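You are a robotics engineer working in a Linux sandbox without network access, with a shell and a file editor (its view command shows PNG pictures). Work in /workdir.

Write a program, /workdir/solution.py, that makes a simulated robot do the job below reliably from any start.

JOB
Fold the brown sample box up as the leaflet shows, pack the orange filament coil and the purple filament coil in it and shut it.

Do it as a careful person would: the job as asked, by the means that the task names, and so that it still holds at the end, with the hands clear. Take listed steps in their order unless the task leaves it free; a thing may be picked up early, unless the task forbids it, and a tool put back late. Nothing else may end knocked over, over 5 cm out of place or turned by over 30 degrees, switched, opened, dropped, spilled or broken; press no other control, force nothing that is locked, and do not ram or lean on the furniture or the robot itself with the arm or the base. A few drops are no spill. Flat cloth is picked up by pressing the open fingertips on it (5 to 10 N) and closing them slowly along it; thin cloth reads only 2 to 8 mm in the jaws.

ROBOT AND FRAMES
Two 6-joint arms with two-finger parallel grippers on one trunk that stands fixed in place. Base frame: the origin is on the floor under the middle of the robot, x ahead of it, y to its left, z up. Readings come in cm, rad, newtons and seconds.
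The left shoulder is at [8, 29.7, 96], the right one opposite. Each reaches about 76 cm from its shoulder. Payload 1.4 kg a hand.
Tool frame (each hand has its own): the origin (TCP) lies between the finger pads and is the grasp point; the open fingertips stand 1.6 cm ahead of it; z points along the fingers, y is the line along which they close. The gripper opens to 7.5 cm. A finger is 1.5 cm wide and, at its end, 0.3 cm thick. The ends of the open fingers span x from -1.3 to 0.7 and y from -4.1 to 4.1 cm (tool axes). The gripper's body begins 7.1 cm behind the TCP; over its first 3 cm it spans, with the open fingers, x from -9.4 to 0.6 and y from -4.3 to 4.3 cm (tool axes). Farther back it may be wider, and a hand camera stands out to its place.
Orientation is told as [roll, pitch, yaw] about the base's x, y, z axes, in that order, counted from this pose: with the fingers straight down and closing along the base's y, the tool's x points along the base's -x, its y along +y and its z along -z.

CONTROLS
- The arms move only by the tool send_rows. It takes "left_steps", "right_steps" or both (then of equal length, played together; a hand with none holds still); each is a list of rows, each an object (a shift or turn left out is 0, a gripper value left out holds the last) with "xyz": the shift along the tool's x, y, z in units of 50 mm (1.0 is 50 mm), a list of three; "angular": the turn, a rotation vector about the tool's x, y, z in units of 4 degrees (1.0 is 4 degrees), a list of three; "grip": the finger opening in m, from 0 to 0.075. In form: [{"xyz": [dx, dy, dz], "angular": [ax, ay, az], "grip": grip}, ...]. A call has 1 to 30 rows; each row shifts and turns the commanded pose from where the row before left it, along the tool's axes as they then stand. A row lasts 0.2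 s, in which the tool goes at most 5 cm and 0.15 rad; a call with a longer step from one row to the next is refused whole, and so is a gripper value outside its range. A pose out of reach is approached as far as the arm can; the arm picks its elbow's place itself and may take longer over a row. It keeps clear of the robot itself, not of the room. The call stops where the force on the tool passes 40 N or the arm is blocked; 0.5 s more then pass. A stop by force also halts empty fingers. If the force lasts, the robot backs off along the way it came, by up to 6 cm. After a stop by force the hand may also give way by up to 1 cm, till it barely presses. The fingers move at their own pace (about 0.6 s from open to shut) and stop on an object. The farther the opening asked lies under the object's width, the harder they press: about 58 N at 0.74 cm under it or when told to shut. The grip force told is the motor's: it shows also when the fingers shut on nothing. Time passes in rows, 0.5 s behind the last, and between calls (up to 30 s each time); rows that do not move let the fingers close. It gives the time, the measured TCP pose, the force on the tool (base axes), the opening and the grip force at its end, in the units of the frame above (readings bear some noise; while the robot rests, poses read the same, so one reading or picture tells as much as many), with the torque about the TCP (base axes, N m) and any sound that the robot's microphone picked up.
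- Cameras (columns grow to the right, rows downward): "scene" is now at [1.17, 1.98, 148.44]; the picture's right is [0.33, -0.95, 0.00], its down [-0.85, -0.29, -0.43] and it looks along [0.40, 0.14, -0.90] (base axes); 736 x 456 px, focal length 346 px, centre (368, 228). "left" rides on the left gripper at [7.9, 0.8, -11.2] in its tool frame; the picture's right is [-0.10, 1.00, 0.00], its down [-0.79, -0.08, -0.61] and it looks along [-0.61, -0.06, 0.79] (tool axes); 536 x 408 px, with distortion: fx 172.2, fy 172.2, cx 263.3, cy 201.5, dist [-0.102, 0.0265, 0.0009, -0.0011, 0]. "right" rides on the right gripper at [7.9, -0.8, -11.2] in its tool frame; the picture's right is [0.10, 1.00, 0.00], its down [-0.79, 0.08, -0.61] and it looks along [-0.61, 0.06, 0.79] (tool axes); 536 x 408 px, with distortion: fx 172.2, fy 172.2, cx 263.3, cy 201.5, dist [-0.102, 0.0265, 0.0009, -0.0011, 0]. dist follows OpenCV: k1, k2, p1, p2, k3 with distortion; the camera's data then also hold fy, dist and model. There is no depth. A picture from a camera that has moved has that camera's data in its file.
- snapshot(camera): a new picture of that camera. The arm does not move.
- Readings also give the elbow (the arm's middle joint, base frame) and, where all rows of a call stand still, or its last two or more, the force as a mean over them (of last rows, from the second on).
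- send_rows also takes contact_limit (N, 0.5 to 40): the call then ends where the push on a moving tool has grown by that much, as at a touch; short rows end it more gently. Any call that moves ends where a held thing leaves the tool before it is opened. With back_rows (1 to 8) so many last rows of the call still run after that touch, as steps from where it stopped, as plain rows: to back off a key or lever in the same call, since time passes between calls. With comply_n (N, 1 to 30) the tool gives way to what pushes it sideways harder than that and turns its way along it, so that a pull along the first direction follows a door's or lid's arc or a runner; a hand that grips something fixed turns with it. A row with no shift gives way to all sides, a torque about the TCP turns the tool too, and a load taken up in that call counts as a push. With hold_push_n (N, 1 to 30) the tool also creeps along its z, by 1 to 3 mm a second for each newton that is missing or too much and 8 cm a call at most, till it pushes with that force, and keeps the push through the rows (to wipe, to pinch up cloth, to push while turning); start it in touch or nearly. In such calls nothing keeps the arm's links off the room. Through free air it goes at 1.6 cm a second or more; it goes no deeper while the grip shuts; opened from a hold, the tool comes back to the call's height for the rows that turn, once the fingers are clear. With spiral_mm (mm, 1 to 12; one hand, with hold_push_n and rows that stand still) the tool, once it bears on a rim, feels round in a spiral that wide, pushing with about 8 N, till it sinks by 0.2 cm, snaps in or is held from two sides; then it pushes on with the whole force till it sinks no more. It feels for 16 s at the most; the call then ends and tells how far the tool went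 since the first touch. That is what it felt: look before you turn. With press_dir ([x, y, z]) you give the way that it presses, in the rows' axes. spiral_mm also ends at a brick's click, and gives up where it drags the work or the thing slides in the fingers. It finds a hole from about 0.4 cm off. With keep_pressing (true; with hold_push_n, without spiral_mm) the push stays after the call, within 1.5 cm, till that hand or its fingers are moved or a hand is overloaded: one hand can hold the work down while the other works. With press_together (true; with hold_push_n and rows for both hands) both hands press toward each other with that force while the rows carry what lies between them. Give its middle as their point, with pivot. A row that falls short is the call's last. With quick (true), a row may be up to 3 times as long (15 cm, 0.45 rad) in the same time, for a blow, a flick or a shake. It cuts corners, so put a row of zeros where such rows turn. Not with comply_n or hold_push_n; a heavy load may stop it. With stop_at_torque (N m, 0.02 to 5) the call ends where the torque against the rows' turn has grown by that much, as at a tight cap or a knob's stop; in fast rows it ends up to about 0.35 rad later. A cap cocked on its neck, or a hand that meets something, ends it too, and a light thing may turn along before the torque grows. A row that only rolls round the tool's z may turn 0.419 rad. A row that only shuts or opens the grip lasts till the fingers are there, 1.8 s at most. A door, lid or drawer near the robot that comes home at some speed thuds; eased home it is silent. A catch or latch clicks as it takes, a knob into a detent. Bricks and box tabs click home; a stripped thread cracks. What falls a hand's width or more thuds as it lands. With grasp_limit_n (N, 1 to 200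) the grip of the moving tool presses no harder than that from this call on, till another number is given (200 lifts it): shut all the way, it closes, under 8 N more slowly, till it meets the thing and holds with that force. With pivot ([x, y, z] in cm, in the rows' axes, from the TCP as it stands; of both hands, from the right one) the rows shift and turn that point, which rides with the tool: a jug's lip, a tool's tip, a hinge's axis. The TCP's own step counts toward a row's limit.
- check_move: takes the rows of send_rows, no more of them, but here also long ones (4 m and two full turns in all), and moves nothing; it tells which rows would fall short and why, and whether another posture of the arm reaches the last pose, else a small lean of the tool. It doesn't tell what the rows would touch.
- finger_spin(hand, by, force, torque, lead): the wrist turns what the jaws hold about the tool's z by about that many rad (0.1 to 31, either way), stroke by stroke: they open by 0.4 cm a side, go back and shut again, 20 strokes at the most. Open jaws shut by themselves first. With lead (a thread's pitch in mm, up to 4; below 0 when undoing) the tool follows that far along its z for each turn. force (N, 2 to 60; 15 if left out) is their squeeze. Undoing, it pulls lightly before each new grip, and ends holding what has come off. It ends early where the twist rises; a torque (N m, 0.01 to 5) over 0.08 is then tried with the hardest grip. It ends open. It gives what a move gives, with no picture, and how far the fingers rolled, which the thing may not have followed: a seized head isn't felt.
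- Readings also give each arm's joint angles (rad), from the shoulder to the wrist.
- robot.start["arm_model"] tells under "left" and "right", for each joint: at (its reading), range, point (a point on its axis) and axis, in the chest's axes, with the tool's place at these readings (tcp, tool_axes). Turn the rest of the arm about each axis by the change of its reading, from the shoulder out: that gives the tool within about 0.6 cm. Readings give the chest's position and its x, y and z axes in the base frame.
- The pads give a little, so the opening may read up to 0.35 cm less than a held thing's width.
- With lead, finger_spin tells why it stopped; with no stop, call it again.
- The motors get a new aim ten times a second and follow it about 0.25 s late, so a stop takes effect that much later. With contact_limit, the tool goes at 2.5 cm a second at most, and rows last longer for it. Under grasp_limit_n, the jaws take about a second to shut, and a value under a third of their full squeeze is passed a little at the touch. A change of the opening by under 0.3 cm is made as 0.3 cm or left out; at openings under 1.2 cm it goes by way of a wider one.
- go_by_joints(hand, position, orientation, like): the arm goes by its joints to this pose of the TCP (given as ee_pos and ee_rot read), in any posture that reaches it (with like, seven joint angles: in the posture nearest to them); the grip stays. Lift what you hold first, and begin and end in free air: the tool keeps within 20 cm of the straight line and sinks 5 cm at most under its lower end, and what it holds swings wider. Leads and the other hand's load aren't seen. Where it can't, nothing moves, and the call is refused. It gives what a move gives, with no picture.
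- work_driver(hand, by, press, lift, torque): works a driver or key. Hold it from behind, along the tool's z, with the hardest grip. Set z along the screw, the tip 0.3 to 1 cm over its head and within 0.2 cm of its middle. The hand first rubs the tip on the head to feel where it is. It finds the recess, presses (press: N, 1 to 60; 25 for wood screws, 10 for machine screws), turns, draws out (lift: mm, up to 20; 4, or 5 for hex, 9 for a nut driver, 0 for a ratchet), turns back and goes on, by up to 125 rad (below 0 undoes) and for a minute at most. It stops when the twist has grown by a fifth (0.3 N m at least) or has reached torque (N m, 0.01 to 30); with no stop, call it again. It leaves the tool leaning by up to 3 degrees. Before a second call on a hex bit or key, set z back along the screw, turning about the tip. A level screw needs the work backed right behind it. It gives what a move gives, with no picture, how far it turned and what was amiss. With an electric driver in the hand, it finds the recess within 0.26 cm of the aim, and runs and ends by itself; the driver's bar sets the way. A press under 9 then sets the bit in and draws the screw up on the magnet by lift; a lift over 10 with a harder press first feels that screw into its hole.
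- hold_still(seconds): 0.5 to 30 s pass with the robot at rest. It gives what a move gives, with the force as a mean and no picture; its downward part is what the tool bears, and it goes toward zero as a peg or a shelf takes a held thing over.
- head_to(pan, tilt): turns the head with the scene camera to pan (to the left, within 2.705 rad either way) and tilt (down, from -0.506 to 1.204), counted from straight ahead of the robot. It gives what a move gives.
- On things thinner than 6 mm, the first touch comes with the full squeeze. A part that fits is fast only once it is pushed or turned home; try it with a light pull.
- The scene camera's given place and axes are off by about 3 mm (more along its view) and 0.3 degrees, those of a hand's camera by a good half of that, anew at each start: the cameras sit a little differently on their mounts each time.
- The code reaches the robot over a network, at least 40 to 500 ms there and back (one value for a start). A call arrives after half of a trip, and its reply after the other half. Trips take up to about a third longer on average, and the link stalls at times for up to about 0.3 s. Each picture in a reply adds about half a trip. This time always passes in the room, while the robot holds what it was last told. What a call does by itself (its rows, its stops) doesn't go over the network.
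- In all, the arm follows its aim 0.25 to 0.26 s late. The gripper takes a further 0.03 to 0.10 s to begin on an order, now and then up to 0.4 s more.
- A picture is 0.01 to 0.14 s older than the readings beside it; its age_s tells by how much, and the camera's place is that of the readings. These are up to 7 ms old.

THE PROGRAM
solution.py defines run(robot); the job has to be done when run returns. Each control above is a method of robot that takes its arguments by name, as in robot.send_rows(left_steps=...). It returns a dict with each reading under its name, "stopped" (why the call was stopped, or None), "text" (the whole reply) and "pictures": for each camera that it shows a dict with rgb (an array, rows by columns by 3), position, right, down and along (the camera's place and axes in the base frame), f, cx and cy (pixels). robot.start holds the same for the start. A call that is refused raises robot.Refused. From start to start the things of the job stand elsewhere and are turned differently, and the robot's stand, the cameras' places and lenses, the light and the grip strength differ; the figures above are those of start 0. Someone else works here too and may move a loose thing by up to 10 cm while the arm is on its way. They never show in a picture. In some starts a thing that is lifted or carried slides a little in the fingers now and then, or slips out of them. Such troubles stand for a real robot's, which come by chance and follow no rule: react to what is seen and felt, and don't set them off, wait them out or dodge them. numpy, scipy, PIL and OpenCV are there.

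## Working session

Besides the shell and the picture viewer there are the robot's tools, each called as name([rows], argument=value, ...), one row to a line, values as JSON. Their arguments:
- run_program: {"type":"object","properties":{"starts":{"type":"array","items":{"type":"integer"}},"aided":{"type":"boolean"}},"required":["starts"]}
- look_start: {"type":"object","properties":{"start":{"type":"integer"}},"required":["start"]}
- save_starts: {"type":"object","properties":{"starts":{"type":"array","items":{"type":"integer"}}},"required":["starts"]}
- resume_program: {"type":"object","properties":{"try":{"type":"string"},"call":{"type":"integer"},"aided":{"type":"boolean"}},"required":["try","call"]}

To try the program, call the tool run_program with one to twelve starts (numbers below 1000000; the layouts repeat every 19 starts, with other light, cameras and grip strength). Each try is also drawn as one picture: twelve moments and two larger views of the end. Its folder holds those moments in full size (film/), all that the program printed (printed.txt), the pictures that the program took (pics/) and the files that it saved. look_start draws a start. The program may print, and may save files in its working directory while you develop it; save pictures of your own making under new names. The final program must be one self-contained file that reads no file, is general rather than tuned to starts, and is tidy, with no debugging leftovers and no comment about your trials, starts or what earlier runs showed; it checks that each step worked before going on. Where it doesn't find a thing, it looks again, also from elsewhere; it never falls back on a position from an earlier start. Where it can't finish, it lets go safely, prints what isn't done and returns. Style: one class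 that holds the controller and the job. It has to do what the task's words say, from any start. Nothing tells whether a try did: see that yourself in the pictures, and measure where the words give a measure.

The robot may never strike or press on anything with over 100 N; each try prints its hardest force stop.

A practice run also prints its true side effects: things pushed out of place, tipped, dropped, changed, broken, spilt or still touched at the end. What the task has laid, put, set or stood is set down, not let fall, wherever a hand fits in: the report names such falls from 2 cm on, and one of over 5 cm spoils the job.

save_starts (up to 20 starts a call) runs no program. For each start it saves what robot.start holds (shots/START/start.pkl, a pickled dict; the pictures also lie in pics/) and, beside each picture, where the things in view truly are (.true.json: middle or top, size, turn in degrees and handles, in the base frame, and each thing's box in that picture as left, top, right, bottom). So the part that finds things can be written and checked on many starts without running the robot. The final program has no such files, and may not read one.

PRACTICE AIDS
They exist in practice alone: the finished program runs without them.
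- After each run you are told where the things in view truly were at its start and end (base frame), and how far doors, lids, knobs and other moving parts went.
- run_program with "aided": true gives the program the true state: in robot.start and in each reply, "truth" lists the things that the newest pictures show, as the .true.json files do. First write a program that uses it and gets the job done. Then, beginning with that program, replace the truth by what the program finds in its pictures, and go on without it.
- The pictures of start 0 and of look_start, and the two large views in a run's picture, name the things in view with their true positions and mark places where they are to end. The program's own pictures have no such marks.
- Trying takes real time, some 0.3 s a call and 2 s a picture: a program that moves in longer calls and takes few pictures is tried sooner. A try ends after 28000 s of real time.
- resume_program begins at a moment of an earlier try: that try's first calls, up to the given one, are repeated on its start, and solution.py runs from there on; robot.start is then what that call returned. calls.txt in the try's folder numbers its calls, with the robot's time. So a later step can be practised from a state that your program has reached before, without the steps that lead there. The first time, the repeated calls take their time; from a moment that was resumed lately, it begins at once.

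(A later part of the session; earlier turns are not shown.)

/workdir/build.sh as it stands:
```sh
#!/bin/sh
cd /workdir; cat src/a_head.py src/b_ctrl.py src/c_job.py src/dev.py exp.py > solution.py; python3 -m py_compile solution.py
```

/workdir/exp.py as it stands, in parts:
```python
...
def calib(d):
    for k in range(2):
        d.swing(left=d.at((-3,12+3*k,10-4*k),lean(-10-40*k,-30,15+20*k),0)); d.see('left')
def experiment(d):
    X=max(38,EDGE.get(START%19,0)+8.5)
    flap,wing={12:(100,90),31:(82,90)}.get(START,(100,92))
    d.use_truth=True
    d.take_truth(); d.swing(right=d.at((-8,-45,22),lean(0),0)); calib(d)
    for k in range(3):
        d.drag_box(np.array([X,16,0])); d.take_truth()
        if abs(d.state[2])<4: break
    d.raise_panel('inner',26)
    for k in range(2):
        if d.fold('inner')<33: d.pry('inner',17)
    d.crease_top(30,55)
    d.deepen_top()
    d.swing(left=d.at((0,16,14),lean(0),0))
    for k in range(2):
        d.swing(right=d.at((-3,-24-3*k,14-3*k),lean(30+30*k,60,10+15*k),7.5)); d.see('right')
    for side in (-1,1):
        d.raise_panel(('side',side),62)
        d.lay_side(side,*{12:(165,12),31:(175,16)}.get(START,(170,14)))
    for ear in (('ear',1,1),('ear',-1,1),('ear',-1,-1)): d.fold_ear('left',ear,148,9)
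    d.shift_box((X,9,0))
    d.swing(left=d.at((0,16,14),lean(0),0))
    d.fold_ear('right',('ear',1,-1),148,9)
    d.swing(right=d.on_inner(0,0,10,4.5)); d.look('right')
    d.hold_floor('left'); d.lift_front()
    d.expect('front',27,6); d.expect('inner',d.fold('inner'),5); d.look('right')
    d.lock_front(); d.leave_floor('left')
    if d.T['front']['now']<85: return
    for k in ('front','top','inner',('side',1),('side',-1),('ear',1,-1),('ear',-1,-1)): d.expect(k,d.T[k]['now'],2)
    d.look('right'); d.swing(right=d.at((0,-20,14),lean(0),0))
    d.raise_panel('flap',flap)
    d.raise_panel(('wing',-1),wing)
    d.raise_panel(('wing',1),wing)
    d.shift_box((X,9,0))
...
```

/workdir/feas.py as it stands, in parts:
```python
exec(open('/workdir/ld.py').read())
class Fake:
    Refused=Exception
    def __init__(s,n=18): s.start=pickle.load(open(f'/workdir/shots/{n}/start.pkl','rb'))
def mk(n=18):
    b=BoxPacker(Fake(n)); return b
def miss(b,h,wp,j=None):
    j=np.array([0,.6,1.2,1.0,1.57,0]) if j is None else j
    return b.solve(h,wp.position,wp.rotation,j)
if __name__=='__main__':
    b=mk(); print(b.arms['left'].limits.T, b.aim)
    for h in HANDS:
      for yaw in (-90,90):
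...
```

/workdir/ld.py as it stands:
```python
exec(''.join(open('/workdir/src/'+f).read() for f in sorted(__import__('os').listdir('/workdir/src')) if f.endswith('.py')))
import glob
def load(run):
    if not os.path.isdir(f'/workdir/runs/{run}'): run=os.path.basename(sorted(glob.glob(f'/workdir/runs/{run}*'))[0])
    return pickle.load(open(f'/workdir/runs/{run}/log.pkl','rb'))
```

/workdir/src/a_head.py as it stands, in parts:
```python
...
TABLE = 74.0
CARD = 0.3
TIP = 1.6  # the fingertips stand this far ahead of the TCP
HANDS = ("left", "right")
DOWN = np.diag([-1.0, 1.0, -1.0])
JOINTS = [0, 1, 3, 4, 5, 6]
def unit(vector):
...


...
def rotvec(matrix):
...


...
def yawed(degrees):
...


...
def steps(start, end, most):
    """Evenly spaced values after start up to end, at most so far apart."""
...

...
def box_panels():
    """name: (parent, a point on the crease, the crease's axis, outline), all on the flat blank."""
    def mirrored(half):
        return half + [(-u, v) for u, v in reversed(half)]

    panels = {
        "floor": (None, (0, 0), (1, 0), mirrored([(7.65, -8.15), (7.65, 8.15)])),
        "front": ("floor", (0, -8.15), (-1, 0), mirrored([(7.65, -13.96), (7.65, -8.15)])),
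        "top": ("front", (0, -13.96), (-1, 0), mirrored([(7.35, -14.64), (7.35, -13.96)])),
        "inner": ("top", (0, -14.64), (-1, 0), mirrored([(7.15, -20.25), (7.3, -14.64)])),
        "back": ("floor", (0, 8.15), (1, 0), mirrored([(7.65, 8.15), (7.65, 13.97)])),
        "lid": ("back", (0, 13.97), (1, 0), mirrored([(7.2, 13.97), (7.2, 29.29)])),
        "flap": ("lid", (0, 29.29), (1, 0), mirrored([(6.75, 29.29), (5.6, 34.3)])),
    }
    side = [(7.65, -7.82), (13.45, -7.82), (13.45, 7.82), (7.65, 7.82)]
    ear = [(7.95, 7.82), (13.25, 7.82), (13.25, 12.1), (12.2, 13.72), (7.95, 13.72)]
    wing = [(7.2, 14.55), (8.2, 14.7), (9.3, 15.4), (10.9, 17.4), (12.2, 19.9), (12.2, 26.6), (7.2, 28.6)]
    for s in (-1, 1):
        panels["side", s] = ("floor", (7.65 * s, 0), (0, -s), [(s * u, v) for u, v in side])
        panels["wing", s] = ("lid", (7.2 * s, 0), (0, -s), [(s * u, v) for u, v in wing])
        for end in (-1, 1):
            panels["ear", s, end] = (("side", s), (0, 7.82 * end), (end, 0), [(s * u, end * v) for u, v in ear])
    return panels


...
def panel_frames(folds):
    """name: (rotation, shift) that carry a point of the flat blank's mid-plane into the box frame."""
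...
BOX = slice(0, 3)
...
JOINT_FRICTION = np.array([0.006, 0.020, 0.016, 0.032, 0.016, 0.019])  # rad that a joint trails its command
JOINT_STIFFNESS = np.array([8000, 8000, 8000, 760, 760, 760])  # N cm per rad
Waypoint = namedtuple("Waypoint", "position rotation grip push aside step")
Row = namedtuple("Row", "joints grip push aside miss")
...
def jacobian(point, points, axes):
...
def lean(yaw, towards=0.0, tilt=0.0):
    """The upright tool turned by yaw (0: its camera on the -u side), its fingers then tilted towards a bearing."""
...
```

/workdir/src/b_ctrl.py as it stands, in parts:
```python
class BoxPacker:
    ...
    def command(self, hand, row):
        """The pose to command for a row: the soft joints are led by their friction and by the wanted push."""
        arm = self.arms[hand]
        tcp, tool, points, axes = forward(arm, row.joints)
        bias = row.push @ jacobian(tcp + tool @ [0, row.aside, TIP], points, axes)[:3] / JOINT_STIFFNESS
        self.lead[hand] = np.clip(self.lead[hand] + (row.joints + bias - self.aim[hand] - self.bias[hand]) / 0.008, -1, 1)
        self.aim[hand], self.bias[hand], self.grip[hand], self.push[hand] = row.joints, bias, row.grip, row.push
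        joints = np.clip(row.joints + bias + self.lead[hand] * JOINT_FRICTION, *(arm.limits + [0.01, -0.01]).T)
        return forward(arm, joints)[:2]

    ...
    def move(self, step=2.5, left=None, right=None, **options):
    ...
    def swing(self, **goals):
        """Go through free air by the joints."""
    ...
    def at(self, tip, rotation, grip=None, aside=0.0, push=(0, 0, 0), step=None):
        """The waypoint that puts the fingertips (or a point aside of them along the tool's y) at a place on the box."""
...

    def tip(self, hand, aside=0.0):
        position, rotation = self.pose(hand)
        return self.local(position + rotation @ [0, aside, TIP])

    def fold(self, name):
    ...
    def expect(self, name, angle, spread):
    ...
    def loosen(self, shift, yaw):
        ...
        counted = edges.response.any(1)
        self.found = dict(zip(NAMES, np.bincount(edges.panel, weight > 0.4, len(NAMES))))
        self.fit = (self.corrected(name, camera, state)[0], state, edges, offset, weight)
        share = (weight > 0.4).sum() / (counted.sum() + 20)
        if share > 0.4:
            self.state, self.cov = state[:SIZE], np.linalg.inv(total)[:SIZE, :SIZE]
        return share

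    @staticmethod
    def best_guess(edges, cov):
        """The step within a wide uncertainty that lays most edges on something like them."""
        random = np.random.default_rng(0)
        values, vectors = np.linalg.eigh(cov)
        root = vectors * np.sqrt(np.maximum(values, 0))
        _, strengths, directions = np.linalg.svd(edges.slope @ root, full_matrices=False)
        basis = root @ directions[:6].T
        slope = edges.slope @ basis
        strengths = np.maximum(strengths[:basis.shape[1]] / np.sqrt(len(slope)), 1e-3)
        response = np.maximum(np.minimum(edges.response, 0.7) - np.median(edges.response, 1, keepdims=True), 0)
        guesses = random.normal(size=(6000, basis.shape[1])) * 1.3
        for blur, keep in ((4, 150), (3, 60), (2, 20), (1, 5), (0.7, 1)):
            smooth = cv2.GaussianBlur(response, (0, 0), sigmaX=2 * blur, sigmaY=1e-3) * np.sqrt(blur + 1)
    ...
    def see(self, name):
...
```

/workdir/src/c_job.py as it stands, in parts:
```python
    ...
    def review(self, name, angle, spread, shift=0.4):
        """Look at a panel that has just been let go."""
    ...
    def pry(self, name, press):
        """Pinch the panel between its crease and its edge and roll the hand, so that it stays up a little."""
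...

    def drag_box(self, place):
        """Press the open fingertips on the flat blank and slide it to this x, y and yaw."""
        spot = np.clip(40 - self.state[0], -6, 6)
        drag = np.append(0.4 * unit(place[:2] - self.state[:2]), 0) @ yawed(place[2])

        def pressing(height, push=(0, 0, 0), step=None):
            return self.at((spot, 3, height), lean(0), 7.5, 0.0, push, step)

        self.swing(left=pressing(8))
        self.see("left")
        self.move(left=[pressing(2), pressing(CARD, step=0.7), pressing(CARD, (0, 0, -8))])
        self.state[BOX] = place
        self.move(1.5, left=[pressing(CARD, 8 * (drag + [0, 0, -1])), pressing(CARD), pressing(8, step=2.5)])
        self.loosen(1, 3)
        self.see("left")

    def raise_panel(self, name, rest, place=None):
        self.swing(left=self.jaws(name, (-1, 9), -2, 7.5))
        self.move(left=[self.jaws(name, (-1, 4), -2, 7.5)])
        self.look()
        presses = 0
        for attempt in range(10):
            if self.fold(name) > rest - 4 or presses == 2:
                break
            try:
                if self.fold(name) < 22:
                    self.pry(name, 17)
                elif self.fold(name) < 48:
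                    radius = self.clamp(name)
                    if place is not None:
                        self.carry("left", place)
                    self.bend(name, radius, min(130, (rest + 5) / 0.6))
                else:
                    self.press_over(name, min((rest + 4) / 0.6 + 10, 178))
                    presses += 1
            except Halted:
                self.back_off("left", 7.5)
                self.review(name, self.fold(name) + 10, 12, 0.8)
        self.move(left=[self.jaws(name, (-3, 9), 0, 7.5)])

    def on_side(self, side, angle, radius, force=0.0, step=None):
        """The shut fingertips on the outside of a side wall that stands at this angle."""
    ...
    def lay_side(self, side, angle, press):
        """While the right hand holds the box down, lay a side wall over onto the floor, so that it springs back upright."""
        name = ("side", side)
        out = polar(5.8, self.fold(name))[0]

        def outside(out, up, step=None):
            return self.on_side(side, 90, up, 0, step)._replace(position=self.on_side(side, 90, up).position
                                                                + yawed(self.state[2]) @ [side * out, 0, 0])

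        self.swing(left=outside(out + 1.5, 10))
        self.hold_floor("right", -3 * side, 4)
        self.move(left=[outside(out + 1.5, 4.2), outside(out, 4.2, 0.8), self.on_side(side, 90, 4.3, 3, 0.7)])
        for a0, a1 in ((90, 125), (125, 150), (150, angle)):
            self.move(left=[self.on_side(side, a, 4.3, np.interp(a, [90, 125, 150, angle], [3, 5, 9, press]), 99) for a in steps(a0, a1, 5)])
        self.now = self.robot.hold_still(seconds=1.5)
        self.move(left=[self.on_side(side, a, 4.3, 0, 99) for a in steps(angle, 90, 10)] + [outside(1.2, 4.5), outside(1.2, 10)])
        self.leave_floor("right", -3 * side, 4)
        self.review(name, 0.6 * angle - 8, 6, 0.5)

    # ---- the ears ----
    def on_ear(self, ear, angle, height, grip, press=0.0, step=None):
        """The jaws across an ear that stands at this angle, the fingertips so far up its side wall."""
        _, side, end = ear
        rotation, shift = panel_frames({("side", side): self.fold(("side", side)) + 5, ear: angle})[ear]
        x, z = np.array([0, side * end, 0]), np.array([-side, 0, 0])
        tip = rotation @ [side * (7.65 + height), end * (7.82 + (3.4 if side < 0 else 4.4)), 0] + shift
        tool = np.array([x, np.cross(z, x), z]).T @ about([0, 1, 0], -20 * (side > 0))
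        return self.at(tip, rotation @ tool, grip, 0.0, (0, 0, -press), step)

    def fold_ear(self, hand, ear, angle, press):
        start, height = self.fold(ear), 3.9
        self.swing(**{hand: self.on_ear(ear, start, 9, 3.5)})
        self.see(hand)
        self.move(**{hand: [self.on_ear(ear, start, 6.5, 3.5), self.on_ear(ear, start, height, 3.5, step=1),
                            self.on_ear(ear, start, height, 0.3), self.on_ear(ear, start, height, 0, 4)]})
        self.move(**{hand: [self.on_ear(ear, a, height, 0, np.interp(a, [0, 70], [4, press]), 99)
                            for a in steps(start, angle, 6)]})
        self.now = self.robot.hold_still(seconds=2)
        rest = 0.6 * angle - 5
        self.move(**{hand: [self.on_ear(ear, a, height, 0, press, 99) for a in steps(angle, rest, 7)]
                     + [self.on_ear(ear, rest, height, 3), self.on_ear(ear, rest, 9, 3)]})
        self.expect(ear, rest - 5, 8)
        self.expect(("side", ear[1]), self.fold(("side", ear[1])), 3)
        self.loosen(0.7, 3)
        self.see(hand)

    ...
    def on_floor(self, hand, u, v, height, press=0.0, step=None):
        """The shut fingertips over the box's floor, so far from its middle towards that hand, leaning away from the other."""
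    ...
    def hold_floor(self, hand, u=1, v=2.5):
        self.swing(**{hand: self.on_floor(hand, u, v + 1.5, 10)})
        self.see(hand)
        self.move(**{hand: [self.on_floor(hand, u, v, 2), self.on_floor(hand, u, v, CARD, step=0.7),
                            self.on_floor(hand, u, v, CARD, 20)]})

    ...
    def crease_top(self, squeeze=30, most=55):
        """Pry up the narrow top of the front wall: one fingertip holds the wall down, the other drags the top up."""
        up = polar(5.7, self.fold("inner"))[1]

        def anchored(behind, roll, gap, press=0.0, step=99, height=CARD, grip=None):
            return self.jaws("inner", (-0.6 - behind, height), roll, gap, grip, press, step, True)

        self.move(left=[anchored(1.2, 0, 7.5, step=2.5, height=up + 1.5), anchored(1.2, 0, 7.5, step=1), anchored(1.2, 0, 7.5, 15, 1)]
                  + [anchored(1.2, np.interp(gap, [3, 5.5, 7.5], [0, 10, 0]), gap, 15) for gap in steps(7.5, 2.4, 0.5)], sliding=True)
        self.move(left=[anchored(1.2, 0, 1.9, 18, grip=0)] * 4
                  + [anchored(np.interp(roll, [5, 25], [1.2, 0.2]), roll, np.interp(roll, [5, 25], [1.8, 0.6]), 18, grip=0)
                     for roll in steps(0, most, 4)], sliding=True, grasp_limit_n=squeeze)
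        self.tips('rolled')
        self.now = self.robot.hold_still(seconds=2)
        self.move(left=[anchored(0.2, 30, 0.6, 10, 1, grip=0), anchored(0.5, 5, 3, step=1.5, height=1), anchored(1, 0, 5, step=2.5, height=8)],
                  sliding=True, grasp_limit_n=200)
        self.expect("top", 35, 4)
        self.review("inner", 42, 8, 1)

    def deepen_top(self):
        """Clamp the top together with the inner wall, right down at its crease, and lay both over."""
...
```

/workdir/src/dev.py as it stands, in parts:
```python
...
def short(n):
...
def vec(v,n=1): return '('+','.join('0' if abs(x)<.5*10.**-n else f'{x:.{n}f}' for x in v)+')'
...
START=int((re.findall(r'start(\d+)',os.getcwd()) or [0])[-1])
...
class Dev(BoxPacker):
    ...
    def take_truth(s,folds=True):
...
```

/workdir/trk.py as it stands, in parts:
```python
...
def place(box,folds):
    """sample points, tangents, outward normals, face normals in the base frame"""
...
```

```bash
cd /workdir && cat > f3.py <<'EOF'
exec(open('ld.py').read())
A=[];B=[]
for d in sorted(glob.glob('runs/0[2-4]*')):
    if d[5:8] in('035','037','039'): continue
    try: log=pickle.load(open(d+'/log.pkl','rb'))
    except Exception: continue
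    if 'arms' not in log[0]: continue
    for e in log:
        if e['call']!='send_rows' or 'sent' not in e: continue
        r=e['reply']
        for h in HANDS:
            if h+'_steps' not in e['kw']: continue
            st=r['stopped'] or ''
            if not np.any(e['push'][h]) or (st and not('blocked' in st and h in st)): continue
            dist=np.linalg.norm(e['sent'][h][0]-r[h+'_ee_pos'])
            R=Rotation.from_euler('xyz',r[h+'_ee_rot']).as_matrix()@DOWN
            ang=np.linalg.norm(rotvec(R.T@e['sent'][h][1]))
            dj=e['aim'][h]+e['bias'][h]+e['lead'][h]*JOINT_FRICTION-np.array(r[h+'_joint angles'])[JOINTS]
            (B if st else A).append((np.abs(dj).max(),d[5:],e['n'],h[0],'dist %.1f ang %.2f'%(dist,ang),vec(dj,2),vec(e['push'][h],0)))
A.sort(reverse=True);B.sort()
print('ok');[print(*r[1:]) for r in A[:10]]
print('blocked');[print(*r[1:]) for r in B[:12]]
EOF
python3 f3.py 2>&1 | tail -40
```

```text
ok
034_start50 28 l dist 11.9 ang 0.41 (-0.01,0.09,0,-0.47,0.02,-0.09) (0,0,-20)
034_start50 29 l dist 12.3 ang 0.40 (-0.01,0.10,0,-0.47,0.02,-0.09) (0,0,-20)
034_start12 32 l dist 11.7 ang 0.38 (-0.01,0.11,-0.01,-0.45,0.03,-0.09) (0,0,-20)
020_start18 124 r dist 2.5 ang 0.24 (0.07,0.25,-0.44,0.42,0.16,0.09) (0,0,3)
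034_start12 31 l dist 10.9 ang 0.37 (-0.01,0.09,-0.01,-0.42,0.03,-0.09) (0,0,-20)
034_start31 27 l dist 10.5 ang 0.34 (-0.02,0.10,0,-0.40,0.03,-0.08) (0,0,-20)
021_start12 26 l dist 8.8 ang 0.32 (0,0.06,0.02,-0.40,0.03,-0.04) (0,0,-22)
020_start12 26 l dist 8.8 ang 0.32 (0,0.06,0.02,-0.40,0.03,-0.04) (0,0,-22)
021_start12 31 l dist 9.0 ang 0.32 (0,0.07,0.02,-0.39,0.02,-0.04) (0,0,-22)
020_start12 31 l dist 9.0 ang 0.32 (0,0.07,0.02,-0.39,0.02,-0.04) (0,0,-22)
blocked
038_start31 171 r dist 13.1 ang 0.28 (-0.01,0.21,0.10,-0.07,0.13,-0.02) (0,0,-18)
036_start31 160 r dist 13.2 ang 0.26 (0,0.23,0.10,-0.10,0.11,-0.04) (0,0,-20)
033_start31 82 l dist 13.1 ang 0.42 (0.02,0.08,0.09,0.23,-0.11,0.09) (0,0,-22)
036_start31 82 l dist 13.1 ang 0.42 (0.02,0.08,0.09,0.23,-0.11,0.09) (0,0,-22)
038_start31 82 l dist 13.1 ang 0.42 (0.02,0.08,0.09,0.23,-0.11,0.09) (0,0,-22)
033_start50 86 l dist 13.2 ang 0.43 (0.02,0.09,0.08,0.24,-0.12,0.08) (0,0,-22)
034_start31 48 l dist 14.1 ang 0.43 (0.01,0.11,0.08,0.24,-0.07,0.06) (0,0,-17)
034_start31 43 l dist 13.9 ang 0.42 (0.01,0.10,0.07,0.25,-0.07,0.07) (0,0,-17)
040_start13 110 r dist 19.1 ang 0.55 (0,0.20,0.04,0.29,0.18,-0.07) (0,0,-20)
040_start16 82 r dist 20.2 ang 0.60 (0.01,0.17,0.10,0.31,0.16,-0.08) (0,0,-20)
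040_start12 72 r dist 19.3 ang 0.59 (0.01,0.17,0.09,0.32,0.14,-0.08) (0,0,-20)
040_start31 64 r dist 18.9 ang 0.59 (0,0.16,0.09,0.32,0.14,-0.08) (0,0,-20)
```

```bash
cd /workdir && python3 - <<'EOF'
s=open('src/b_ctrl.py').read()
s=s.replace('''        bias = row.push @ jacobian(tcp + tool @ [0, row.aside, TIP], points, axes)[:3] / JOINT_STIFFNESS
''','''        slope = jacobian(tcp + tool @ [0, row.aside, TIP], points, axes)[:3]
        bias = row.push @ slope / JOINT_STIFFNESS
        bias *= MOST_LEAD / max(np.linalg.norm(slope @ bias), MOST_LEAD)
''')
s=s.replace('''    def tip(self, hand, aside=0.0):''','''    @staticmethod
    def above(x, y, height, rotation, grip=None, step=None):
        """The waypoint that puts the fingertips so high over a place on the table."""
        return Waypoint([x, y, TABLE + height] - rotation[:, 2] * TIP, rotation, grip, np.zeros(3), 0.0, step)

    def tip(self, hand, aside=0.0):''')
open('src/b_ctrl.py','w').write(s)
s=open('src/a_head.py').read()
s=s.replace('''Waypoint = namedtuple''','''MOST_LEAD = 11.5  # a command farther than this from the tool counts as a blocked arm
Waypoint = namedtuple''')
open('src/a_head.py','w').write(s)
s=open('src/c_job.py').read()
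a=s.index('    def drag_box'); b=s.index('    def raise_panel')
s=s[:a]+'''    def drag_box(self, place, press=13):
        """Press the open fingertips on the flat blank and slide it to this x, y and yaw.

        The blank turns with the fingertips only while it slides, so a large turn is made to and fro."""
        start, spot = self.state[BOX].copy(), np.clip(40 - self.state[0], -6, 6)

        def pressing(height, push=(0, 0, 0), step=None):
            return self.at((spot, 3, height), lean(0), 7.5, 0.0, push, step)

        self.swing(left=pressing(8))
        self.see("left")
        self.move(left=[pressing(2), pressing(CARD, step=0.7), pressing(CARD, (0, 0, -press))])
        legs = int(abs(place[2] - start[2]) / 8) + 1 + (abs(place[2] - start[2]) > 3)
        for leg in range(1, legs + 1):
            goal = start + (place - start) * leg / legs + [0, 5 * (leg % 2) * (leg < legs), 0]
            drag = np.append(0.4 * unit(goal[:2] - self.state[:2]), -1) @ yawed(self.state[2]) * press
            path = [pressing(CARD, drag)]
            self.state[BOX] = goal
            self.move(1.5, left=path + [pressing(CARD, drag)])
        self.move(left=[pressing(CARD), pressing(8)])
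        self.loosen(1, 3 + 0.2 * abs(place[2] - start[2]))
        self.see("left")

'''+s[b:]
open('src/c_job.py','w').write(s)
s=open('exp.py').read()
s=s.replace("d.swing(right=d.at((-8,-45,22),lean(0),0)); calib(d)","d.swing(right=d.above(28,-35,20,lean(0),0)); calib(d)")
s=s.replace("d.at((-3,-24-3*k,14-3*k),lean(30+30*k,60,10+15*k),7.5)","d.at((-3,-24-3*k,14-3*k),lean(30+30*k,60,20+15*k),7.5)")
open('exp.py','w').write(s)
EOF
./build.sh
```

```text
(no output)
```

run_program(starts=[31,16,13], aided=true)

```text
start 31: the program ran to its end; ended at 160 s after 69 calls; force stops 0; side effects: sample box is still touched; picture: runs/041_start31/film.png
truly, at the start (base frame, cm): brown sample box middle [36.4, 14.1, 74.2], turned -5.0 degrees; orange filament coil middle [32.3, -21.4, 74.8], turned 78.0 degrees; brown sample box inside top [36.4, 14.3, 74.3], turned -5.0 degrees; purple filament coil middle [61.8, -16.3, 74.8], turned -154.0 degrees; brown sample box left side middle [25.9, 15.0, 74.2], turned to -0.0 degrees (shut 90.0, open 0.0); brown sample box left front ear middle [25.0, 4.3, 74.2], turned to 0.0 degrees (shut 90.0, open 0.0); brown sample box front wall middle [35.5, 3.1, 74.2], turned to 0.0 degrees (shut 90.0, open 0.0); brown sample box left back ear middle [26.8, 25.7, 74.2], turned to -0.0 degrees (shut 90.0, open 0.0); brown sample box back wall middle [37.3, 25.2, 74.2], turned to -0.1 degrees (shut 90.0, open 0.0); brown sample box wall top middle [35.2, -0.1, 74.2], turned to -0.0 degrees (shut 90.0, open 0.0); brown sample box right side middle [46.9, 13.3, 74.2], turned to -0.0 degrees (shut 90.0, open 0.0); brown sample box inner wall middle [35.0, -3.3, 74.2], turned to -0.0 degrees (shut 90.0,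 open 0.0); brown sample box right front ear middle [46.0, 2.5, 74.2], turned to 0.0 degrees (shut 90.0, open 0.0); brown sample box right back ear middle [47.8, 24.0, 74.2], turned to -0.0 degrees (shut 90.0, open 0.0); brown sample box lid middle [38.2, 35.7, 74.2], turned to 0.0 degrees (shut 90.0, open 0.0); brown sample box left lid wing middle [28.8, 36.8, 74.2], turned to -0.0 degrees (shut 90.0, open 0.0)
truly, at the end (base frame, cm): brown sample box middle [38.9, 17.3, 74.1], turned -1.0 degrees; orange filament coil middle [32.3, -21.4, 74.8], turned 78.0 degrees; brown sample box inside top [38.9, 17.5, 74.3], turned -1.0 degrees; purple filament coil middle [61.8, -16.3, 74.8], turned -154.0 degrees; brown sample box front wall middle [38.8, 6.3, 74.2], turned to 0.1 degrees (shut 90.0, open 0.0); brown sample box right side middle [49.5, 17.2, 74.2], turned to 0.7 degrees (shut 90.0, open 0.0); brown sample box inner wall middle [38.7, 3.5, 77.5], turned to 52.4 degrees (shut 90.0, open 0.0); brown sample box right front ear middle [49.3, 6.5, 74.2], turned to 0.3 degrees (shut 90.0, open 0.0); brown sample box wall top middle [38.7, 3.2, 74.4], turned to 48.4 degrees (shut 90.0, open 0.0); brown sample box left side middle [29.8, 17.5, 76.7], turned to 60.5 degrees (shut 90.0, open 0.0); brown sample box left back ear middle [30.0, 28.2, 76.7], turned to 0.2 degrees (shut 90.0, open 0.0); brown sample box left front ear middle [29.5, 6.7, 76.6], turned to -3.5 degrees (shut 90.0, open 0.0); brown sample box back wall middle [39.0, 28.4, 74.1], turned to 0.0 degrees (shut 90.0, open 0.0); brown sample box right back ear middle [49.6, 28.0, 74.2], turned to 0.3 degrees (shut 90.0, open 0.0); brown sample box left lid wing middle [29.7, 39.4, 74.2], turned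 to 0.1 degrees (shut 90.0, open 0.0); brown sample box lid middle [39.2, 39.0, 74.2], turned to -0.0 degrees (shut 90.0, open 0.0)
truly, parts that move: brown sample box left side turns from 90 (shut) to 0 (open) degrees: -0 at the start, -0 to 111.5 on the way, 60.5 at the end; brown sample box left front ear turns from 90 (shut) to 0 (open) degrees: 0 at the start, -15.2 to 0.3 on the way, -3.5 at the end; brown sample box front wall turns from 90 (shut) to 0 (open) degrees: 0 at the start, -0.3 to 0.6 on the way, 0.1 at the end; brown sample box left back ear turns from 90 (shut) to 0 (open) degrees: -0 at the start, -0 to 0.2 on the way, 0.2 at the end; brown sample box back wall turns from 90 (shut) to 0 (open) degrees: -0.1 at the start, -0.1 to 0.2 on the way, 0 at the end; brown sample box wall top turns from 90 (shut) to 0 (open) degrees: -0 at the start, -0.6 to 91 on the way, 48.4 at the end; brown sample box right side turns from 90 (shut) to 0 (open) degrees: -0 at the start, -0 to 0.7 on the way, 0.7 at the end; brown sample box inner wall turns from 90 (shut) to 0 (open) degrees: -0 at the start, -0 to 94.9 on the way, 52.4 at the end
EXCEPTION

start 16: the program ran to its end; ended at 201 s after 93 calls; force stops 0; side effects: sample box is still touched; picture: runs/041_start16/film.png
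truly, at the start (base frame, cm): brown sample box middle [38.9, 18.0, 74.1], turned 15.0 degrees; orange filament coil middle [33.9, -20.4, 74.8], turned -92.0 degrees; brown sample box inside top [38.9, 18.2, 74.3], turned 15.0 degrees; purple filament coil middle [50.0, -16.6, 74.8], turned 62.0 degrees; brown sample box left side middle [28.7, 15.3, 74.1], turned to -0.0 degrees (shut 90.0, open 0.0); brown sample box left front ear middle [31.5, 4.9, 74.1], turned to -0.0 degrees (shut 90.0, open 0.0); brown sample box left back ear middle [26.0, 25.7, 74.1], turned to 0.0 degrees (shut 90.0, open 0.0); brown sample box front wall middle [41.7, 7.3, 74.1], turned to -0.0 degrees (shut 90.0, open 0.0); brown sample box back wall middle [36.1, 28.7, 74.1], turned to -0.0 degrees (shut 90.0, open 0.0); brown sample box wall top middle [42.6, 4.2, 74.1], turned to -0.0 degrees (shut 90.0, open 0.0); brown sample box inner wall middle [43.4, 1.1, 74.1], turned to -0.0 degrees (shut 90.0, open 0.0); brown sample box right side middle [49.1, 20.7, 74.1], turned to -0.0 degrees (shut 90.0, open 0.0); brown sample box right front ear middle [51.9, 10.3, 74.1], turned to -0.0 degrees (shut 90.0, open 0.0); brown sample box right back ear middle [46.4, 31.1, 74.1], turned to 0.0 degrees (shut 90.0, open 0.0); brown sample box left lid wing middle [24.2, 36.9, 74.1], turned to 0.0 degrees (shut 90.0, open 0.0); brown sample box lid middle [33.4, 38.9, 74.1], turned to -0.0 degrees (shut 90.0, open 0.0)
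truly, at the end (base frame, cm): brown sample box middle [38.1, 18.3, 74.1], turned 5.0 degrees; orange filament coil middle [33.9, -20.4, 74.8], turned -92.0 degrees; brown sample box inside top [38.1, 18.5, 74.3], turned 5.0 degrees; purple filament coil middle [50.0, -16.6, 74.8], turned 62.0 degrees; brown sample box front wall middle [39.0, 7.3, 74.2], turned to 0.2 degrees (shut 90.0, open 0.0); brown sample box right side middle [48.6, 19.2, 74.2], turned to 0.2 degrees (shut 90.0, open 0.0); brown sample box right front ear middle [49.5, 8.5, 74.2], turned to 0.4 degrees (shut 90.0, open 0.0); brown sample box inner wall middle [39.2, 4.3, 77.5], turned to 50.3 degrees (shut 90.0, open 0.0); brown sample box wall top middle [39.2, 4.2, 74.4], turned to 46.2 degrees (shut 90.0, open 0.0); brown sample box left side middle [29.2, 17.6, 76.8], turned to 65.1 degrees (shut 90.0, open 0.0); brown sample box left back ear middle [28.4, 28.3, 76.8], turned to 0.2 degrees (shut 90.0, open 0.0); brown sample box left front ear middle [30.0, 6.9, 76.8], turned to -1.4 degrees (shut 90.0, open 0.0); brown sample box back wall middle [37.2, 29.4, 74.2], turned to 0.1 degrees (shut 90.0, open 0.0); brown sample box right back ear middle [47.7, 29.9, 74.2], turned to 0.2 degrees (shut 90.0, open 0.0); brown sample box left lid wing middle [26.9, 39.5, 74.2], turned to 0.1 degrees (shut 90.0, open 0.0); brown sample box lid middle [36.3, 39.9, 74.2], turned to -0.1 degrees (shut 90.0, open 0.0)
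truly, parts that move: brown sample box left side turns from 90 (shut) to 0 (open) degrees: -0 at the start, -0 to 117.6 on the way, 65.1 at the end; brown sample box left front ear turns from 90 (shut) to 0 (open) degrees: -0 at the start, -13.9 to 1 on the way, -1.4 at the end; brown sample box left back ear turns from 90 (shut) to 0 (open) degrees: 0 at the start, 0 to 0.4 on the way, 0.2 at the end; brown sample box front wall turns from 90 (shut) to 0 (open) degrees: -0 at the start, -0.2 to 0.8 on the way, 0.2 at the end; brown sample box back wall turns from 90 (shut) to 0 (open) degrees: -0 at the start, -0.1 to 0.2 on the way, 0.1 at the end; brown sample box wall top turns from 90 (shut) to 0 (open) degrees: -0 at the start, -0.6 to 95.6 on the way, 46.2 at the end; brown sample box inner wall turns from 90 (shut) to 0 (open) degrees: -0 at the start, -0 to 100.7 on the way, 50.3 at the end; brown sample box right side turns from 90 (shut) to 0 (open) degrees: -0 at the start, -0 to 0.3 on the way, 0.2 at the end
EXCEPTION

start 13: the program ran to its end; ended at 275 s after 129 calls; force stops 0; side effects: sample box is still touched; picture: runs/041_start13/film.png
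truly, at the start (base frame, cm): brown sample box middle [51.3, 15.1, 74.1], turned 33.0 degrees; orange filament coil middle [48.6, -16.8, 74.8], turned -157.0 degrees; brown sample box inside top [51.2, 15.3, 74.3], turned 33.0 degrees; purple filament coil middle [65.6, -14.6, 74.8], turned -63.0 degrees; brown sample box left back ear middle [36.6, 18.4, 74.1], turned to 0.0 degrees (shut 90.0, open 0.0); brown sample box left lid wing middle [31.5, 28.4, 74.1], turned to 0.0 degrees (shut 90.0, open 0.0); brown sample box back wall middle [45.3, 24.4, 74.1], turned to -0.0 degrees (shut 90.0, open 0.0); brown sample box left side middle [42.4, 9.4, 74.1], turned to -0.0 degrees (shut 90.0, open 0.0); brown sample box lid middle [39.6, 33.3, 74.1], turned to -0.0 degrees (shut 90.0, open 0.0); brown sample box lid flap middle [34.1, 41.7, 74.1], turned to 0.0 degrees (shut 90.0, open 0.0); brown sample box right back ear middle [54.3, 29.9, 74.1], turned to 0.0 degrees (shut 90.0, open 0.0); brown sample box right lid wing middle [47.3, 38.7, 74.1], turned to 0.0 degrees (shut 90.0, open 0.0); brown sample box left front ear middle [48.3, 0.4, 74.1], turned to -0.0 degrees (shut 90.0, open 0.0); brown sample box right side middle [60.2, 20.9, 74.1], turned to -0.0 degrees (shut 90.0, open 0.0); brown sample box front wall middle [57.3, 5.8, 74.1], turned to -0.0 degrees (shut 90.0, open 0.0); brown sample box wall top middle [59.1, 3.1, 74.1], turned to -0.0 degrees (shut 90.0, open 0.0)
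truly, at the end (base frame, cm): brown sample box middle [41.5, 19.4, 74.1], turned 11.0 degrees; orange filament coil middle [48.6, -16.8, 74.8], turned -157.0 degrees; brown sample box inside top [41.5, 19.6, 74.3], turned 11.0 degrees; purple filament coil middle [65.6, -14.6, 74.8], turned -63.0 degrees; brown sample box front wall middle [43.6, 8.5, 74.2], turned to 0.2 degrees (shut 90.0, open 0.0); brown sample box left side middle [34.0, 18.0, 77.1], turned to 90.4 degrees (shut 90.0, open 0.0); brown sample box left front ear middle [34.0, 7.7, 77.1], turned to -41.0 degrees (shut 90.0, open 0.0); brown sample box inner wall middle [44.2, 5.6, 77.5], turned to 51.6 degrees (shut 90.0, open 0.0); brown sample box wall top middle [44.2, 5.5, 74.4], turned to 45.1 degrees (shut 90.0, open 0.0); brown sample box right side middle [50.5, 21.2, 76.7], turned to 59.5 degrees (shut 90.0, open 0.0); brown sample box right back ear middle [48.4, 31.7, 76.7], turned to 0.4 degrees (shut 90.0, open 0.0); brown sample box right front ear middle [52.5, 10.6, 76.7], turned to 0.2 degrees (shut 90.0, open 0.0); brown sample box left back ear middle [30.2, 27.4, 77.1], turned to -41.3 degrees (shut 90.0, open 0.0); brown sample box back wall middle [39.4, 30.3, 74.2], turned to 0.1 degrees (shut 90.0, open 0.0); brown sample box right lid wing middle [46.6, 42.8, 74.2], turned to 0.2 degrees (shut 90.0, open 0.0); brown sample box lid middle [37.4, 40.7, 74.2], turned to -0.1 degrees (shut 90.0, open 0.0)
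truly, parts that move: brown sample box left back ear turns from 90 (shut) to 0 (open) degrees: 0 at the start, -78.8 to 0.4 on the way, -41.3 at the end; brown sample box left lid wing turns from 90 (shut) to 0 (open) degrees: 0 at the start, 0 to 0 on the way, -0 at the end; brown sample box back wall turns from 90 (shut) to 0 (open) degrees: -0 at the start, -0.1 to 0.1 on the way, 0.1 at the end; brown sample box left side turns from 90 (shut) to 0 (open) degrees: -0 at the start, -0 to 161.4 on the way, 90.4 at the end; brown sample box lid turns from 90 (shut) to 0 (open) degrees: -0 at the start, -0.2 to 0.1 on the way, -0.1 at the end; brown sample box lid flap turns from 90 (shut) to 0 (open) degrees: 0 at the start, 0 to 0.1 on the way, 0.1 at the end; brown sample box right back ear turns from 90 (shut) to 0 (open) degrees: 0 at the start, 0 to 0.6 on the way, 0.4 at the end; brown sample box right lid wing turns from 90 (shut) to 0 (open) degrees: 0 at the start, 0 to 0.3 on the way, 0.2 at the end
EXCEPTION
```

```bash
cd /workdir && python3 tr.py 041_start13 8 32 ts | cut -c1-110 | grep -v "^#[0-9]* L.*g7.5 *$"; python3 tr.py 041_start13 103 129 ts | cut -c1-140 | grep -v "^File\|^self\|^~\|^\^\|^try\|^if\|^raise\|^d\.\|^Trace\|Halted" | sed -n '1,14p;28,40p'; cat > f4.py <<'EOF'
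exec(open('ld.py').read())
for run in sys.argv[1:]:
  for e in load(run):
    r=e['reply']; st=r.get('stopped') or ''
    if 'blocked' in st:
        h='left' if 'left' in st else 'right'
        print(run,e['n'],st[:70],len(e['kw'][h+'_steps']),vec(e['sent'][h][0]-r[h+'_ee_pos']),vec(e['bias'][h],2),vec(e['push'][h]))
EOF
python3 f4.py 041_start31 041_start16 041_start13
```

```text
#11 L(-6.0,3.0,0.3) d(1.0,0,-0.2) F(1,-8,12) g7.5  box(50.6,19.3,29.8)
#12 L(-6.0,3.0,0.3) d(0.3,-0.5,-0.1) F(1,4,10) g7.5  box(49.5,16.3,31.8)
#13 L(-6.0,3.0,0.3) d(1.0,-0.1,-0.1) F(3,-7,12) g7.5  box(48.6,20.3,29.6)
#14 L(-6.0,3.0,0.3) d(0.3,-0.6,-0.1) F(-1,4,13) g7.5  box(47.7,17.3,29.7)
#15 L(-6.0,3.0,0.3) d(0.8,0,-0.1) F(3,-6,12) g7.5  box(46.8,21.4,27.1)
#16 L(-6.0,3.0,0.3) d(0.6,-0.5,0) F(-3,5,11) g7.5  box(46.0,18.3,27.0)
#22 L(-5.9,3.0,0.3) d(0.8,-0.1,-0.1) F(1,-8,12) g7.5  box(45.9,21.7,24.3)
#23 L(-5.9,3.0,0.3) d(0.2,-0.3,-0.1) F(0,8,14) g7.5  box(45.3,18.2,23.6)
#24 L(-5.9,3.0,0.3) d(0.7,0,-0.1) F(2,-6,12) g7.5  box(45.2,21.6,20.3)
#25 L(-5.9,3.0,0.3) d(0.1,-0.2,-0.1) F(-1,7,16) g7.5  box(44.7,18.2,20.9)
#32 L(-4.6,3.0,0.3) d(0.9,0,-0.1) F(1,-6,13) g7.5  box(44.7,21.6,17.9)
#103 L(6.7,3.0,4.0) d(0.1,-0.1,-0.1) F(0,0,2) g7.5
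#105 L(6.5,3.0,0.3) d(0.5,-0.2,0.3) F(-1,0,1) g7.5
#106 L(7.3,3.0,0.3) d(-1.0,-0.5,-0.9) F(4,0,11) g5.0  box(42.3,19.3,11.9)
#107 L(6.7,3.0,5.5) d(0.4,-0.2,0.2) F(-7,3,1) g7.5
#109 L(6.5,3.0,0.3) d(0.5,-0.3,0.3) F(1,-1,2) g7.5
TEXT stopped in row 21 (left hand): the held thing left the tool; CMD=MEAS
#111 L(7.3,3.0,0.3) d(-1.5,-0.3,-1.1) F(4,1,13) g4.9 Sf=10 box(41.7,19.3,11.3)
#112 L(6.7,3.0,5.5) d(0.3,-0.2,-0.4) F(-7,2,0) g7.5
#115 L(6.4,3.0,0.3) d(0.5,-0.3,0.2) F(0,0,2) g7.5
#116 L(7.3,3.0,0.3) d(-1.1,-0.3,-0.8) F(3,0,14) g5.1 Sf=57
#117 L(6.7,3.0,5.5) d(0.4,-0.1,0) F(-8,3,0) g7.5 Sf=24
#119 L(7.5,3.0,3.6) d(-0.5,0.1,0.7) F(5,-2,8) g0.2 Sf=86 box(40.4,19.4,10.4)
#120 L(6.2,3.0,3.3) d(-0.9,0.3,0.8) F(0,0,10) g0.2 Sf=108 EfF=-11
#122 L(5.4,3.0,6.6) d(-0.6,0.3,-0.4) F(-1,0,-2) g7.5 top=45 Sf=60 EfF=0 box(41.5,19.4,11.0)
041_start31 69 stopped in row 13 (right hand): the arm was blocked (hand on something 13 (-6.0,-8.0,-8.8) (0,0.08,0.05,0.18,0.09,-0.04) (0,0,-20.0)
041_start16 93 stopped in row 13 (right hand): the arm was blocked (hand on something 13 (-5.9,-8.1,-9.4) (0,0.08,0.05,0.18,0.08,-0.03) (0,0,-20.0)
041_start13 129 stopped in row 13 (right hand): the arm was blocked (hand on something 13 (-5.5,-8.1,-8.6) (0,0.09,0.05,0.17,0.10,-0.04) (0,0,-20.0)
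```

```bash
cd /workdir && python3 tr.py 041_start13 88 101 ts | cut -c1-120; cat > f5.py <<'EOF'
exec(open('feas.py').read().split("if __name__")[0])
b=mk()
for x,y in ((38,16),(38,9),(43.5,16),(43.5,22),(43.5,9)):
  for h in HANDS:
    out=[]
    for ear in (('ear',-1,-1),('ear',-1,1),('ear',1,-1),('ear',1,1)):
        b.state[:3]=x,y,0; b.expect(('side',ear[1]),85,1)
        ok=[]
        for a0 in (50,):
            j0,m=miss(b,h,b.on_ear(ear,50,3.9,0))
            if m>.3:
                for t in (-1.5,1.5):
                    j0,m=miss(b,h,b.on_ear(ear,50,3.9,0),np.array([0,.6,1.2,1.0,1.57,t]))
                    if m<.3: break
            for rng in (range(50,-61,-5),range(50,171,5)):
                j=j0
                for a in rng:
                    j,m=miss(b,h,b.on_ear(ear,a,3.9,0),j)
                    if m<.3: ok.append(a)
                    else: break
        out.append(f"{short(ear)} {min(ok)}..{max(ok)}" if ok else f"{short(ear)} -")
    print(x,y,h,*out,sep='  ')
EOF
python3 f5.py
```

```text
#88 L(-4.7,3.0,9.0) d(-0.1,-0.1,-0.1) F(-1,-1,-2) g7.4
#89 L(-12.6,4.1,10.1) d(0.2,0,0) F(4,-2,0) g0.0
#91 R(2.9,-5.5,10.0) d(-0.4,0.1,0.2) F(3,1,2) g0.0
#93 R(3.0,-4.0,0.3) d(-0.3,-0.2,-0.4) F(6,4,13) g0.0
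#94 L(-8.1,4.0,4.4) d(1.4,0,0.1) F(-7,2,2) g0.0 Sn=102 EnF=-7
#95 L(-5.6,4.0,3.8) d(2.2,-0.4,0.4) F(-9,0,4) g0.0 Sn=137 EnB=-5
#96 L(-4.3,4.0,2.4) d(1.5,-0.2,0.7) F(-11,0,14) g0.0 Sn=148 EnF=-30 EnB=-30
#97 L(-3.7,4.0,1.0) d(1.2,-0.2,0.8) F(-4,-2,20) g0.0 Sn=161 EnF=-78 EnB=-78
#99 L(-9.3,4.0,10.1) d(0,-0.2,0) F(0,2,-4) g0.0 Sn=92 EnF=-42 EnB=-42
#100 R(3.0,-18.0,14.0) d(-0.2,-0.4,-0.8) F(10,3,1) g0.0
#101 see l 0.61 err(0.1,0.2,0.0) Sn:86/92 EnF:0/-42 EnB:0/-42
38  16  left  EnF -60..170  EnB -25..170  EfF 15..170  EfB -25..170
38  16  right  EnF 25..170  EnB -  EfF -25..120  EfB -
38  9  left  EnF -60..165  EnB -10..170  EfF 20..170  EfB -35..170
38  9  right  EnF 15..170  EnB -  EfF -50..150  EfB -
43.5  16  left  EnF -60..170  EnB -25..170  EfF 15..170  EfB -25..170
43.5  16  right  EnF 20..85  EnB -  EfF 5..95  EfB -
43.5  22  left  EnF -60..170  EnB -40..170  EfF 5..170  EfB -15..170
43.5  22  right  EnF 25..50  EnB -  EfF -  EfB -
43.5  9  left  EnF -60..170  EnB -15..170  EfF 40..170  EfB -30..170
43.5  9  right  EnF 15..170  EnB -  EfF -20..130  EfB -
```

```bash
cd /workdir && for r in 040_start31 041_start31 041_start16; do echo $r; python3 tr.py $r 12 70 s | sed '/Sn=/,$d' | grep -v "see\|^roll" | sed -E 's/ box\(.*//' | cut -c1-100 | tail -13 | grep "top=\|inner="; done
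```

```text
040_start31
#27 L(-2.0,-13.6,5.5) d(0,-0.4,0.1) F(-6,6,0) g7.5 top=0 inner=36
#29 L(-2.0,-14.0,0.3) d(0.4,-0.5,0) F(-1,-2,16) g2.4 top=9 inner=68
#30 L(-2.0,-13.9,0.5) d(0.3,0.4,-0.3) F(-1,1,26) g0.4 top=73 inner=75
#32 L(-2.0,-15.5,8.0) d(0,-0.1,-0.3) F(1,0,-1) g5.0 top=40 inner=42
#34 L(-2.0,-14.2,0.3) d(0.4,0.4,0) F(-1,0,18) g0.3 top=65 inner=28
#35 L(-2.0,-13.9,0.5) d(0.2,0.7,-0.2) F(1,2,23) g0.3 top=110 inner=41
#37 L(-2.0,-14.5,8.0) d(-0.3,0,-0.3) F(0,1,-2) g5.0 top=62
041_start31
#32 L(-2.0,-14.0,0.3) d(0.6,-0.9,0) F(3,-5,17) g2.3 top=3 inner=64
#33 L(-2.0,-13.9,0.5) d(0.4,0.7,-0.3) F(-2,3,27) g0.2 top=48 inner=94
#35 L(-2.0,-15.5,8.0) d(0,0.2,-0.6) F(0,0,-2) g5.0 top=24 inner=54
#38 L(-2.0,-14.2,0.3) d(0.3,0.2,0) F(0,-1,18) g0.4 top=35 inner=60
#39 L(-2.0,-13.9,0.5) d(0.1,0.5,-0.3) F(-2,3,23) g0.4 top=90
#41 L(-2.0,-14.5,8.0) d(-0.1,0,-0.5) F(1,1,-1) g5.0 top=50 inner=54
041_start16
#48 L(-2.0,-14.0,0.3) d(0.4,-1.1,0) F(1,-4,16) g2.4 inner=65
#49 L(-2.0,-13.9,0.5) d(-0.2,0.7,-0.4) F(-1,0,25) g0.2 top=43 inner=100
#51 L(-2.0,-15.5,8.0) d(0,-0.2,-0.6) F(1,0,-3) g5.0 top=21 inner=57
#54 L(-2.0,-14.2,0.3) d(0.3,0.3,0) F(-3,1,16) g0.4 top=37
#55 L(-2.0,-13.9,0.5) d(-0.2,0.6,-0.4) F(1,2,22) g0.4 top=95
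#57 L(-2.0,-14.5,8.0) d(0,0.1,-0.3) F(1,1,-1) g5.0 top=53 inner=54
```

```bash
cd /workdir && python3 - <<'EOF'
s=open('src/a_head.py').read()
s=s.replace("MOST_LEAD = 11.5","MOST_LEAD = 13")
open('src/a_head.py','w').write(s)
s=open('src/c_job.py').read()
a=s.index('    def drag_box'); b=s.index('    def raise_panel')
s=s[:a]+'''    def drag_box(self, place, hands):
        """Press the fingertips on the flat blank and slide it to this x, y and yaw; turning it takes both hands."""
        start, u, v = self.state[BOX].copy(), np.clip(40 - self.state[0], -5, 5), 11 if len(hands) > 1 else 5
        if len(hands) == 1:
            place = np.r_[place[:2], start[2]]

        def pressing(height, press=0.0, step=None):
            return {hand: self.on_floor(hand, u, v, height, press, step) for hand in hands}

        def through(*stages):
            self.move(**{hand: [stage[hand] for stage in stages] for hand in hands})

        self.swing(**pressing(8))
        for hand in hands:
            self.see(hand)
        through(pressing(2), pressing(CARD, step=0.7), pressing(CARD, 9))
        stages = [pressing(CARD, 9, 1.5)]
        for part in steps(0, 1, 1 / max(np.linalg.norm((place - start) * [1, 1, 0.2]), 1)):
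            self.state[BOX] = start + part * (place - start)
            stages.append({hand: point._replace(push=point.push + 4.2 * unit(point.position - stages[-1][hand].position))
                           for hand, point in pressing(CARD, 9, 1.5).items()})
        through(*stages[1:])
        through(pressing(CARD), pressing(8))
        self.loosen(1, 3)
        self.see("left")

'''+s[b:]
s=s.replace("self.on_floor(hand, u, v, CARD, 20)]})","self.on_floor(hand, u, v, CARD, 17 if hand == 'left' else 10)]})")
s=s.replace("self.on_side(side, 90, 4.3, 3, 0.7)","self.on_side(side, 90, 4, 1.5, 0.7)").replace("self.on_side(side, a, 4.3, np.interp(a, [90, 125, 150, angle], [3, 5, 9, press]), 99)","self.on_side(side, a, 3.8, np.interp(a, [90, 125, 150, angle], [1.5, 2.5, 7, press]), 99)").replace("self.on_side(side, a, 4.3, 0, 99)","self.on_side(side, a, 3.8, 0, 99)")
s=s.replace('''        self.review(name, 0.6 * angle - 8, 6, 0.5)
''','''        for end in (-1, 1):
            self.expect(("ear", side, end), -30, 14)
        self.review(name, 91, 4, 0.5)
''')
s=s.replace('''        start, height = self.fold(ear), 3.9
        self.swing(**{hand: self.on_ear(ear, start, 9, 3.5)})
        self.see(hand)
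        self.move(**{hand: [self.on_ear(ear, start, 6.5, 3.5), self.on_ear(ear, start, height, 3.5, step=1),
''','''        start, height = max(self.fold(ear), -10), 3.9
        gap = min(3.5 + 0.12 * (start - self.fold(ear)), 7.5)
        self.swing(**{hand: self.on_ear(ear, start, 9, gap)})
        self.see(hand)
        self.move(**{hand: [self.on_ear(ear, start, 6.5, gap), self.on_ear(ear, start, height, gap, step=1),
''')
s=s.replace('''panel_frames({("side", side): self.fold(("side", side)) + 5, ear: angle})''','''panel_frames({("side", side): min(self.fold(("side", side)) + 5, 90), ear: angle})''')
s=s.replace("anchored(1.2,","anchored(1.6,").replace("[5, 25], [1.2, 0.2]","[5, 25], [1.6, 0.2]").replace("steps(7.5, 2.4, 0.5)","steps(7.5, 2.8, 0.5)").replace("anchored(1.6, 0, 1.9, 18","anchored(1.6, 0, 2.2, 18").replace("[5, 25], [1.8, 0.6]","[5, 25], [2.1, 0.6]")
open('src/c_job.py','w').write(s)
s=open('exp.py').read()
a=s.index("    for k in range(3):"); b=s.index("    for side in (-1,1)")
s=s[:a]+'''    d.swing(left=d.at((0,16,14),lean(0),0))
    for k in range(2):
        d.swing(right=d.at((-3,-22-3*k,14-3*k),lean(30+30*k,60,30+10*k),7.5)); d.see('right')
    for k in range(3):
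        if abs(d.state[2])<3 and np.hypot(d.state[0]-X,d.state[1]-16)<1.5: break
        d.drag_box(np.array([X,16,0]),HANDS); d.take_truth()
    d.swing(right=d.above(32,-25,14,lean(0),0))
    d.raise_panel('inner',26)
    for k in range(2):
        if d.fold('inner')<33: d.pry('inner',17)
    d.crease_top(30,55)
    d.deepen_top(); d.deepen_top()
'''+s[b:]
s=s.replace("d.lay_side(side,*{12:(165,12),31:(175,16)}.get(START,(170,14)))","d.lay_side(side,170,14)")
open('exp.py','w').write(s)
EOF
./build.sh
```

```text
(no output)
```

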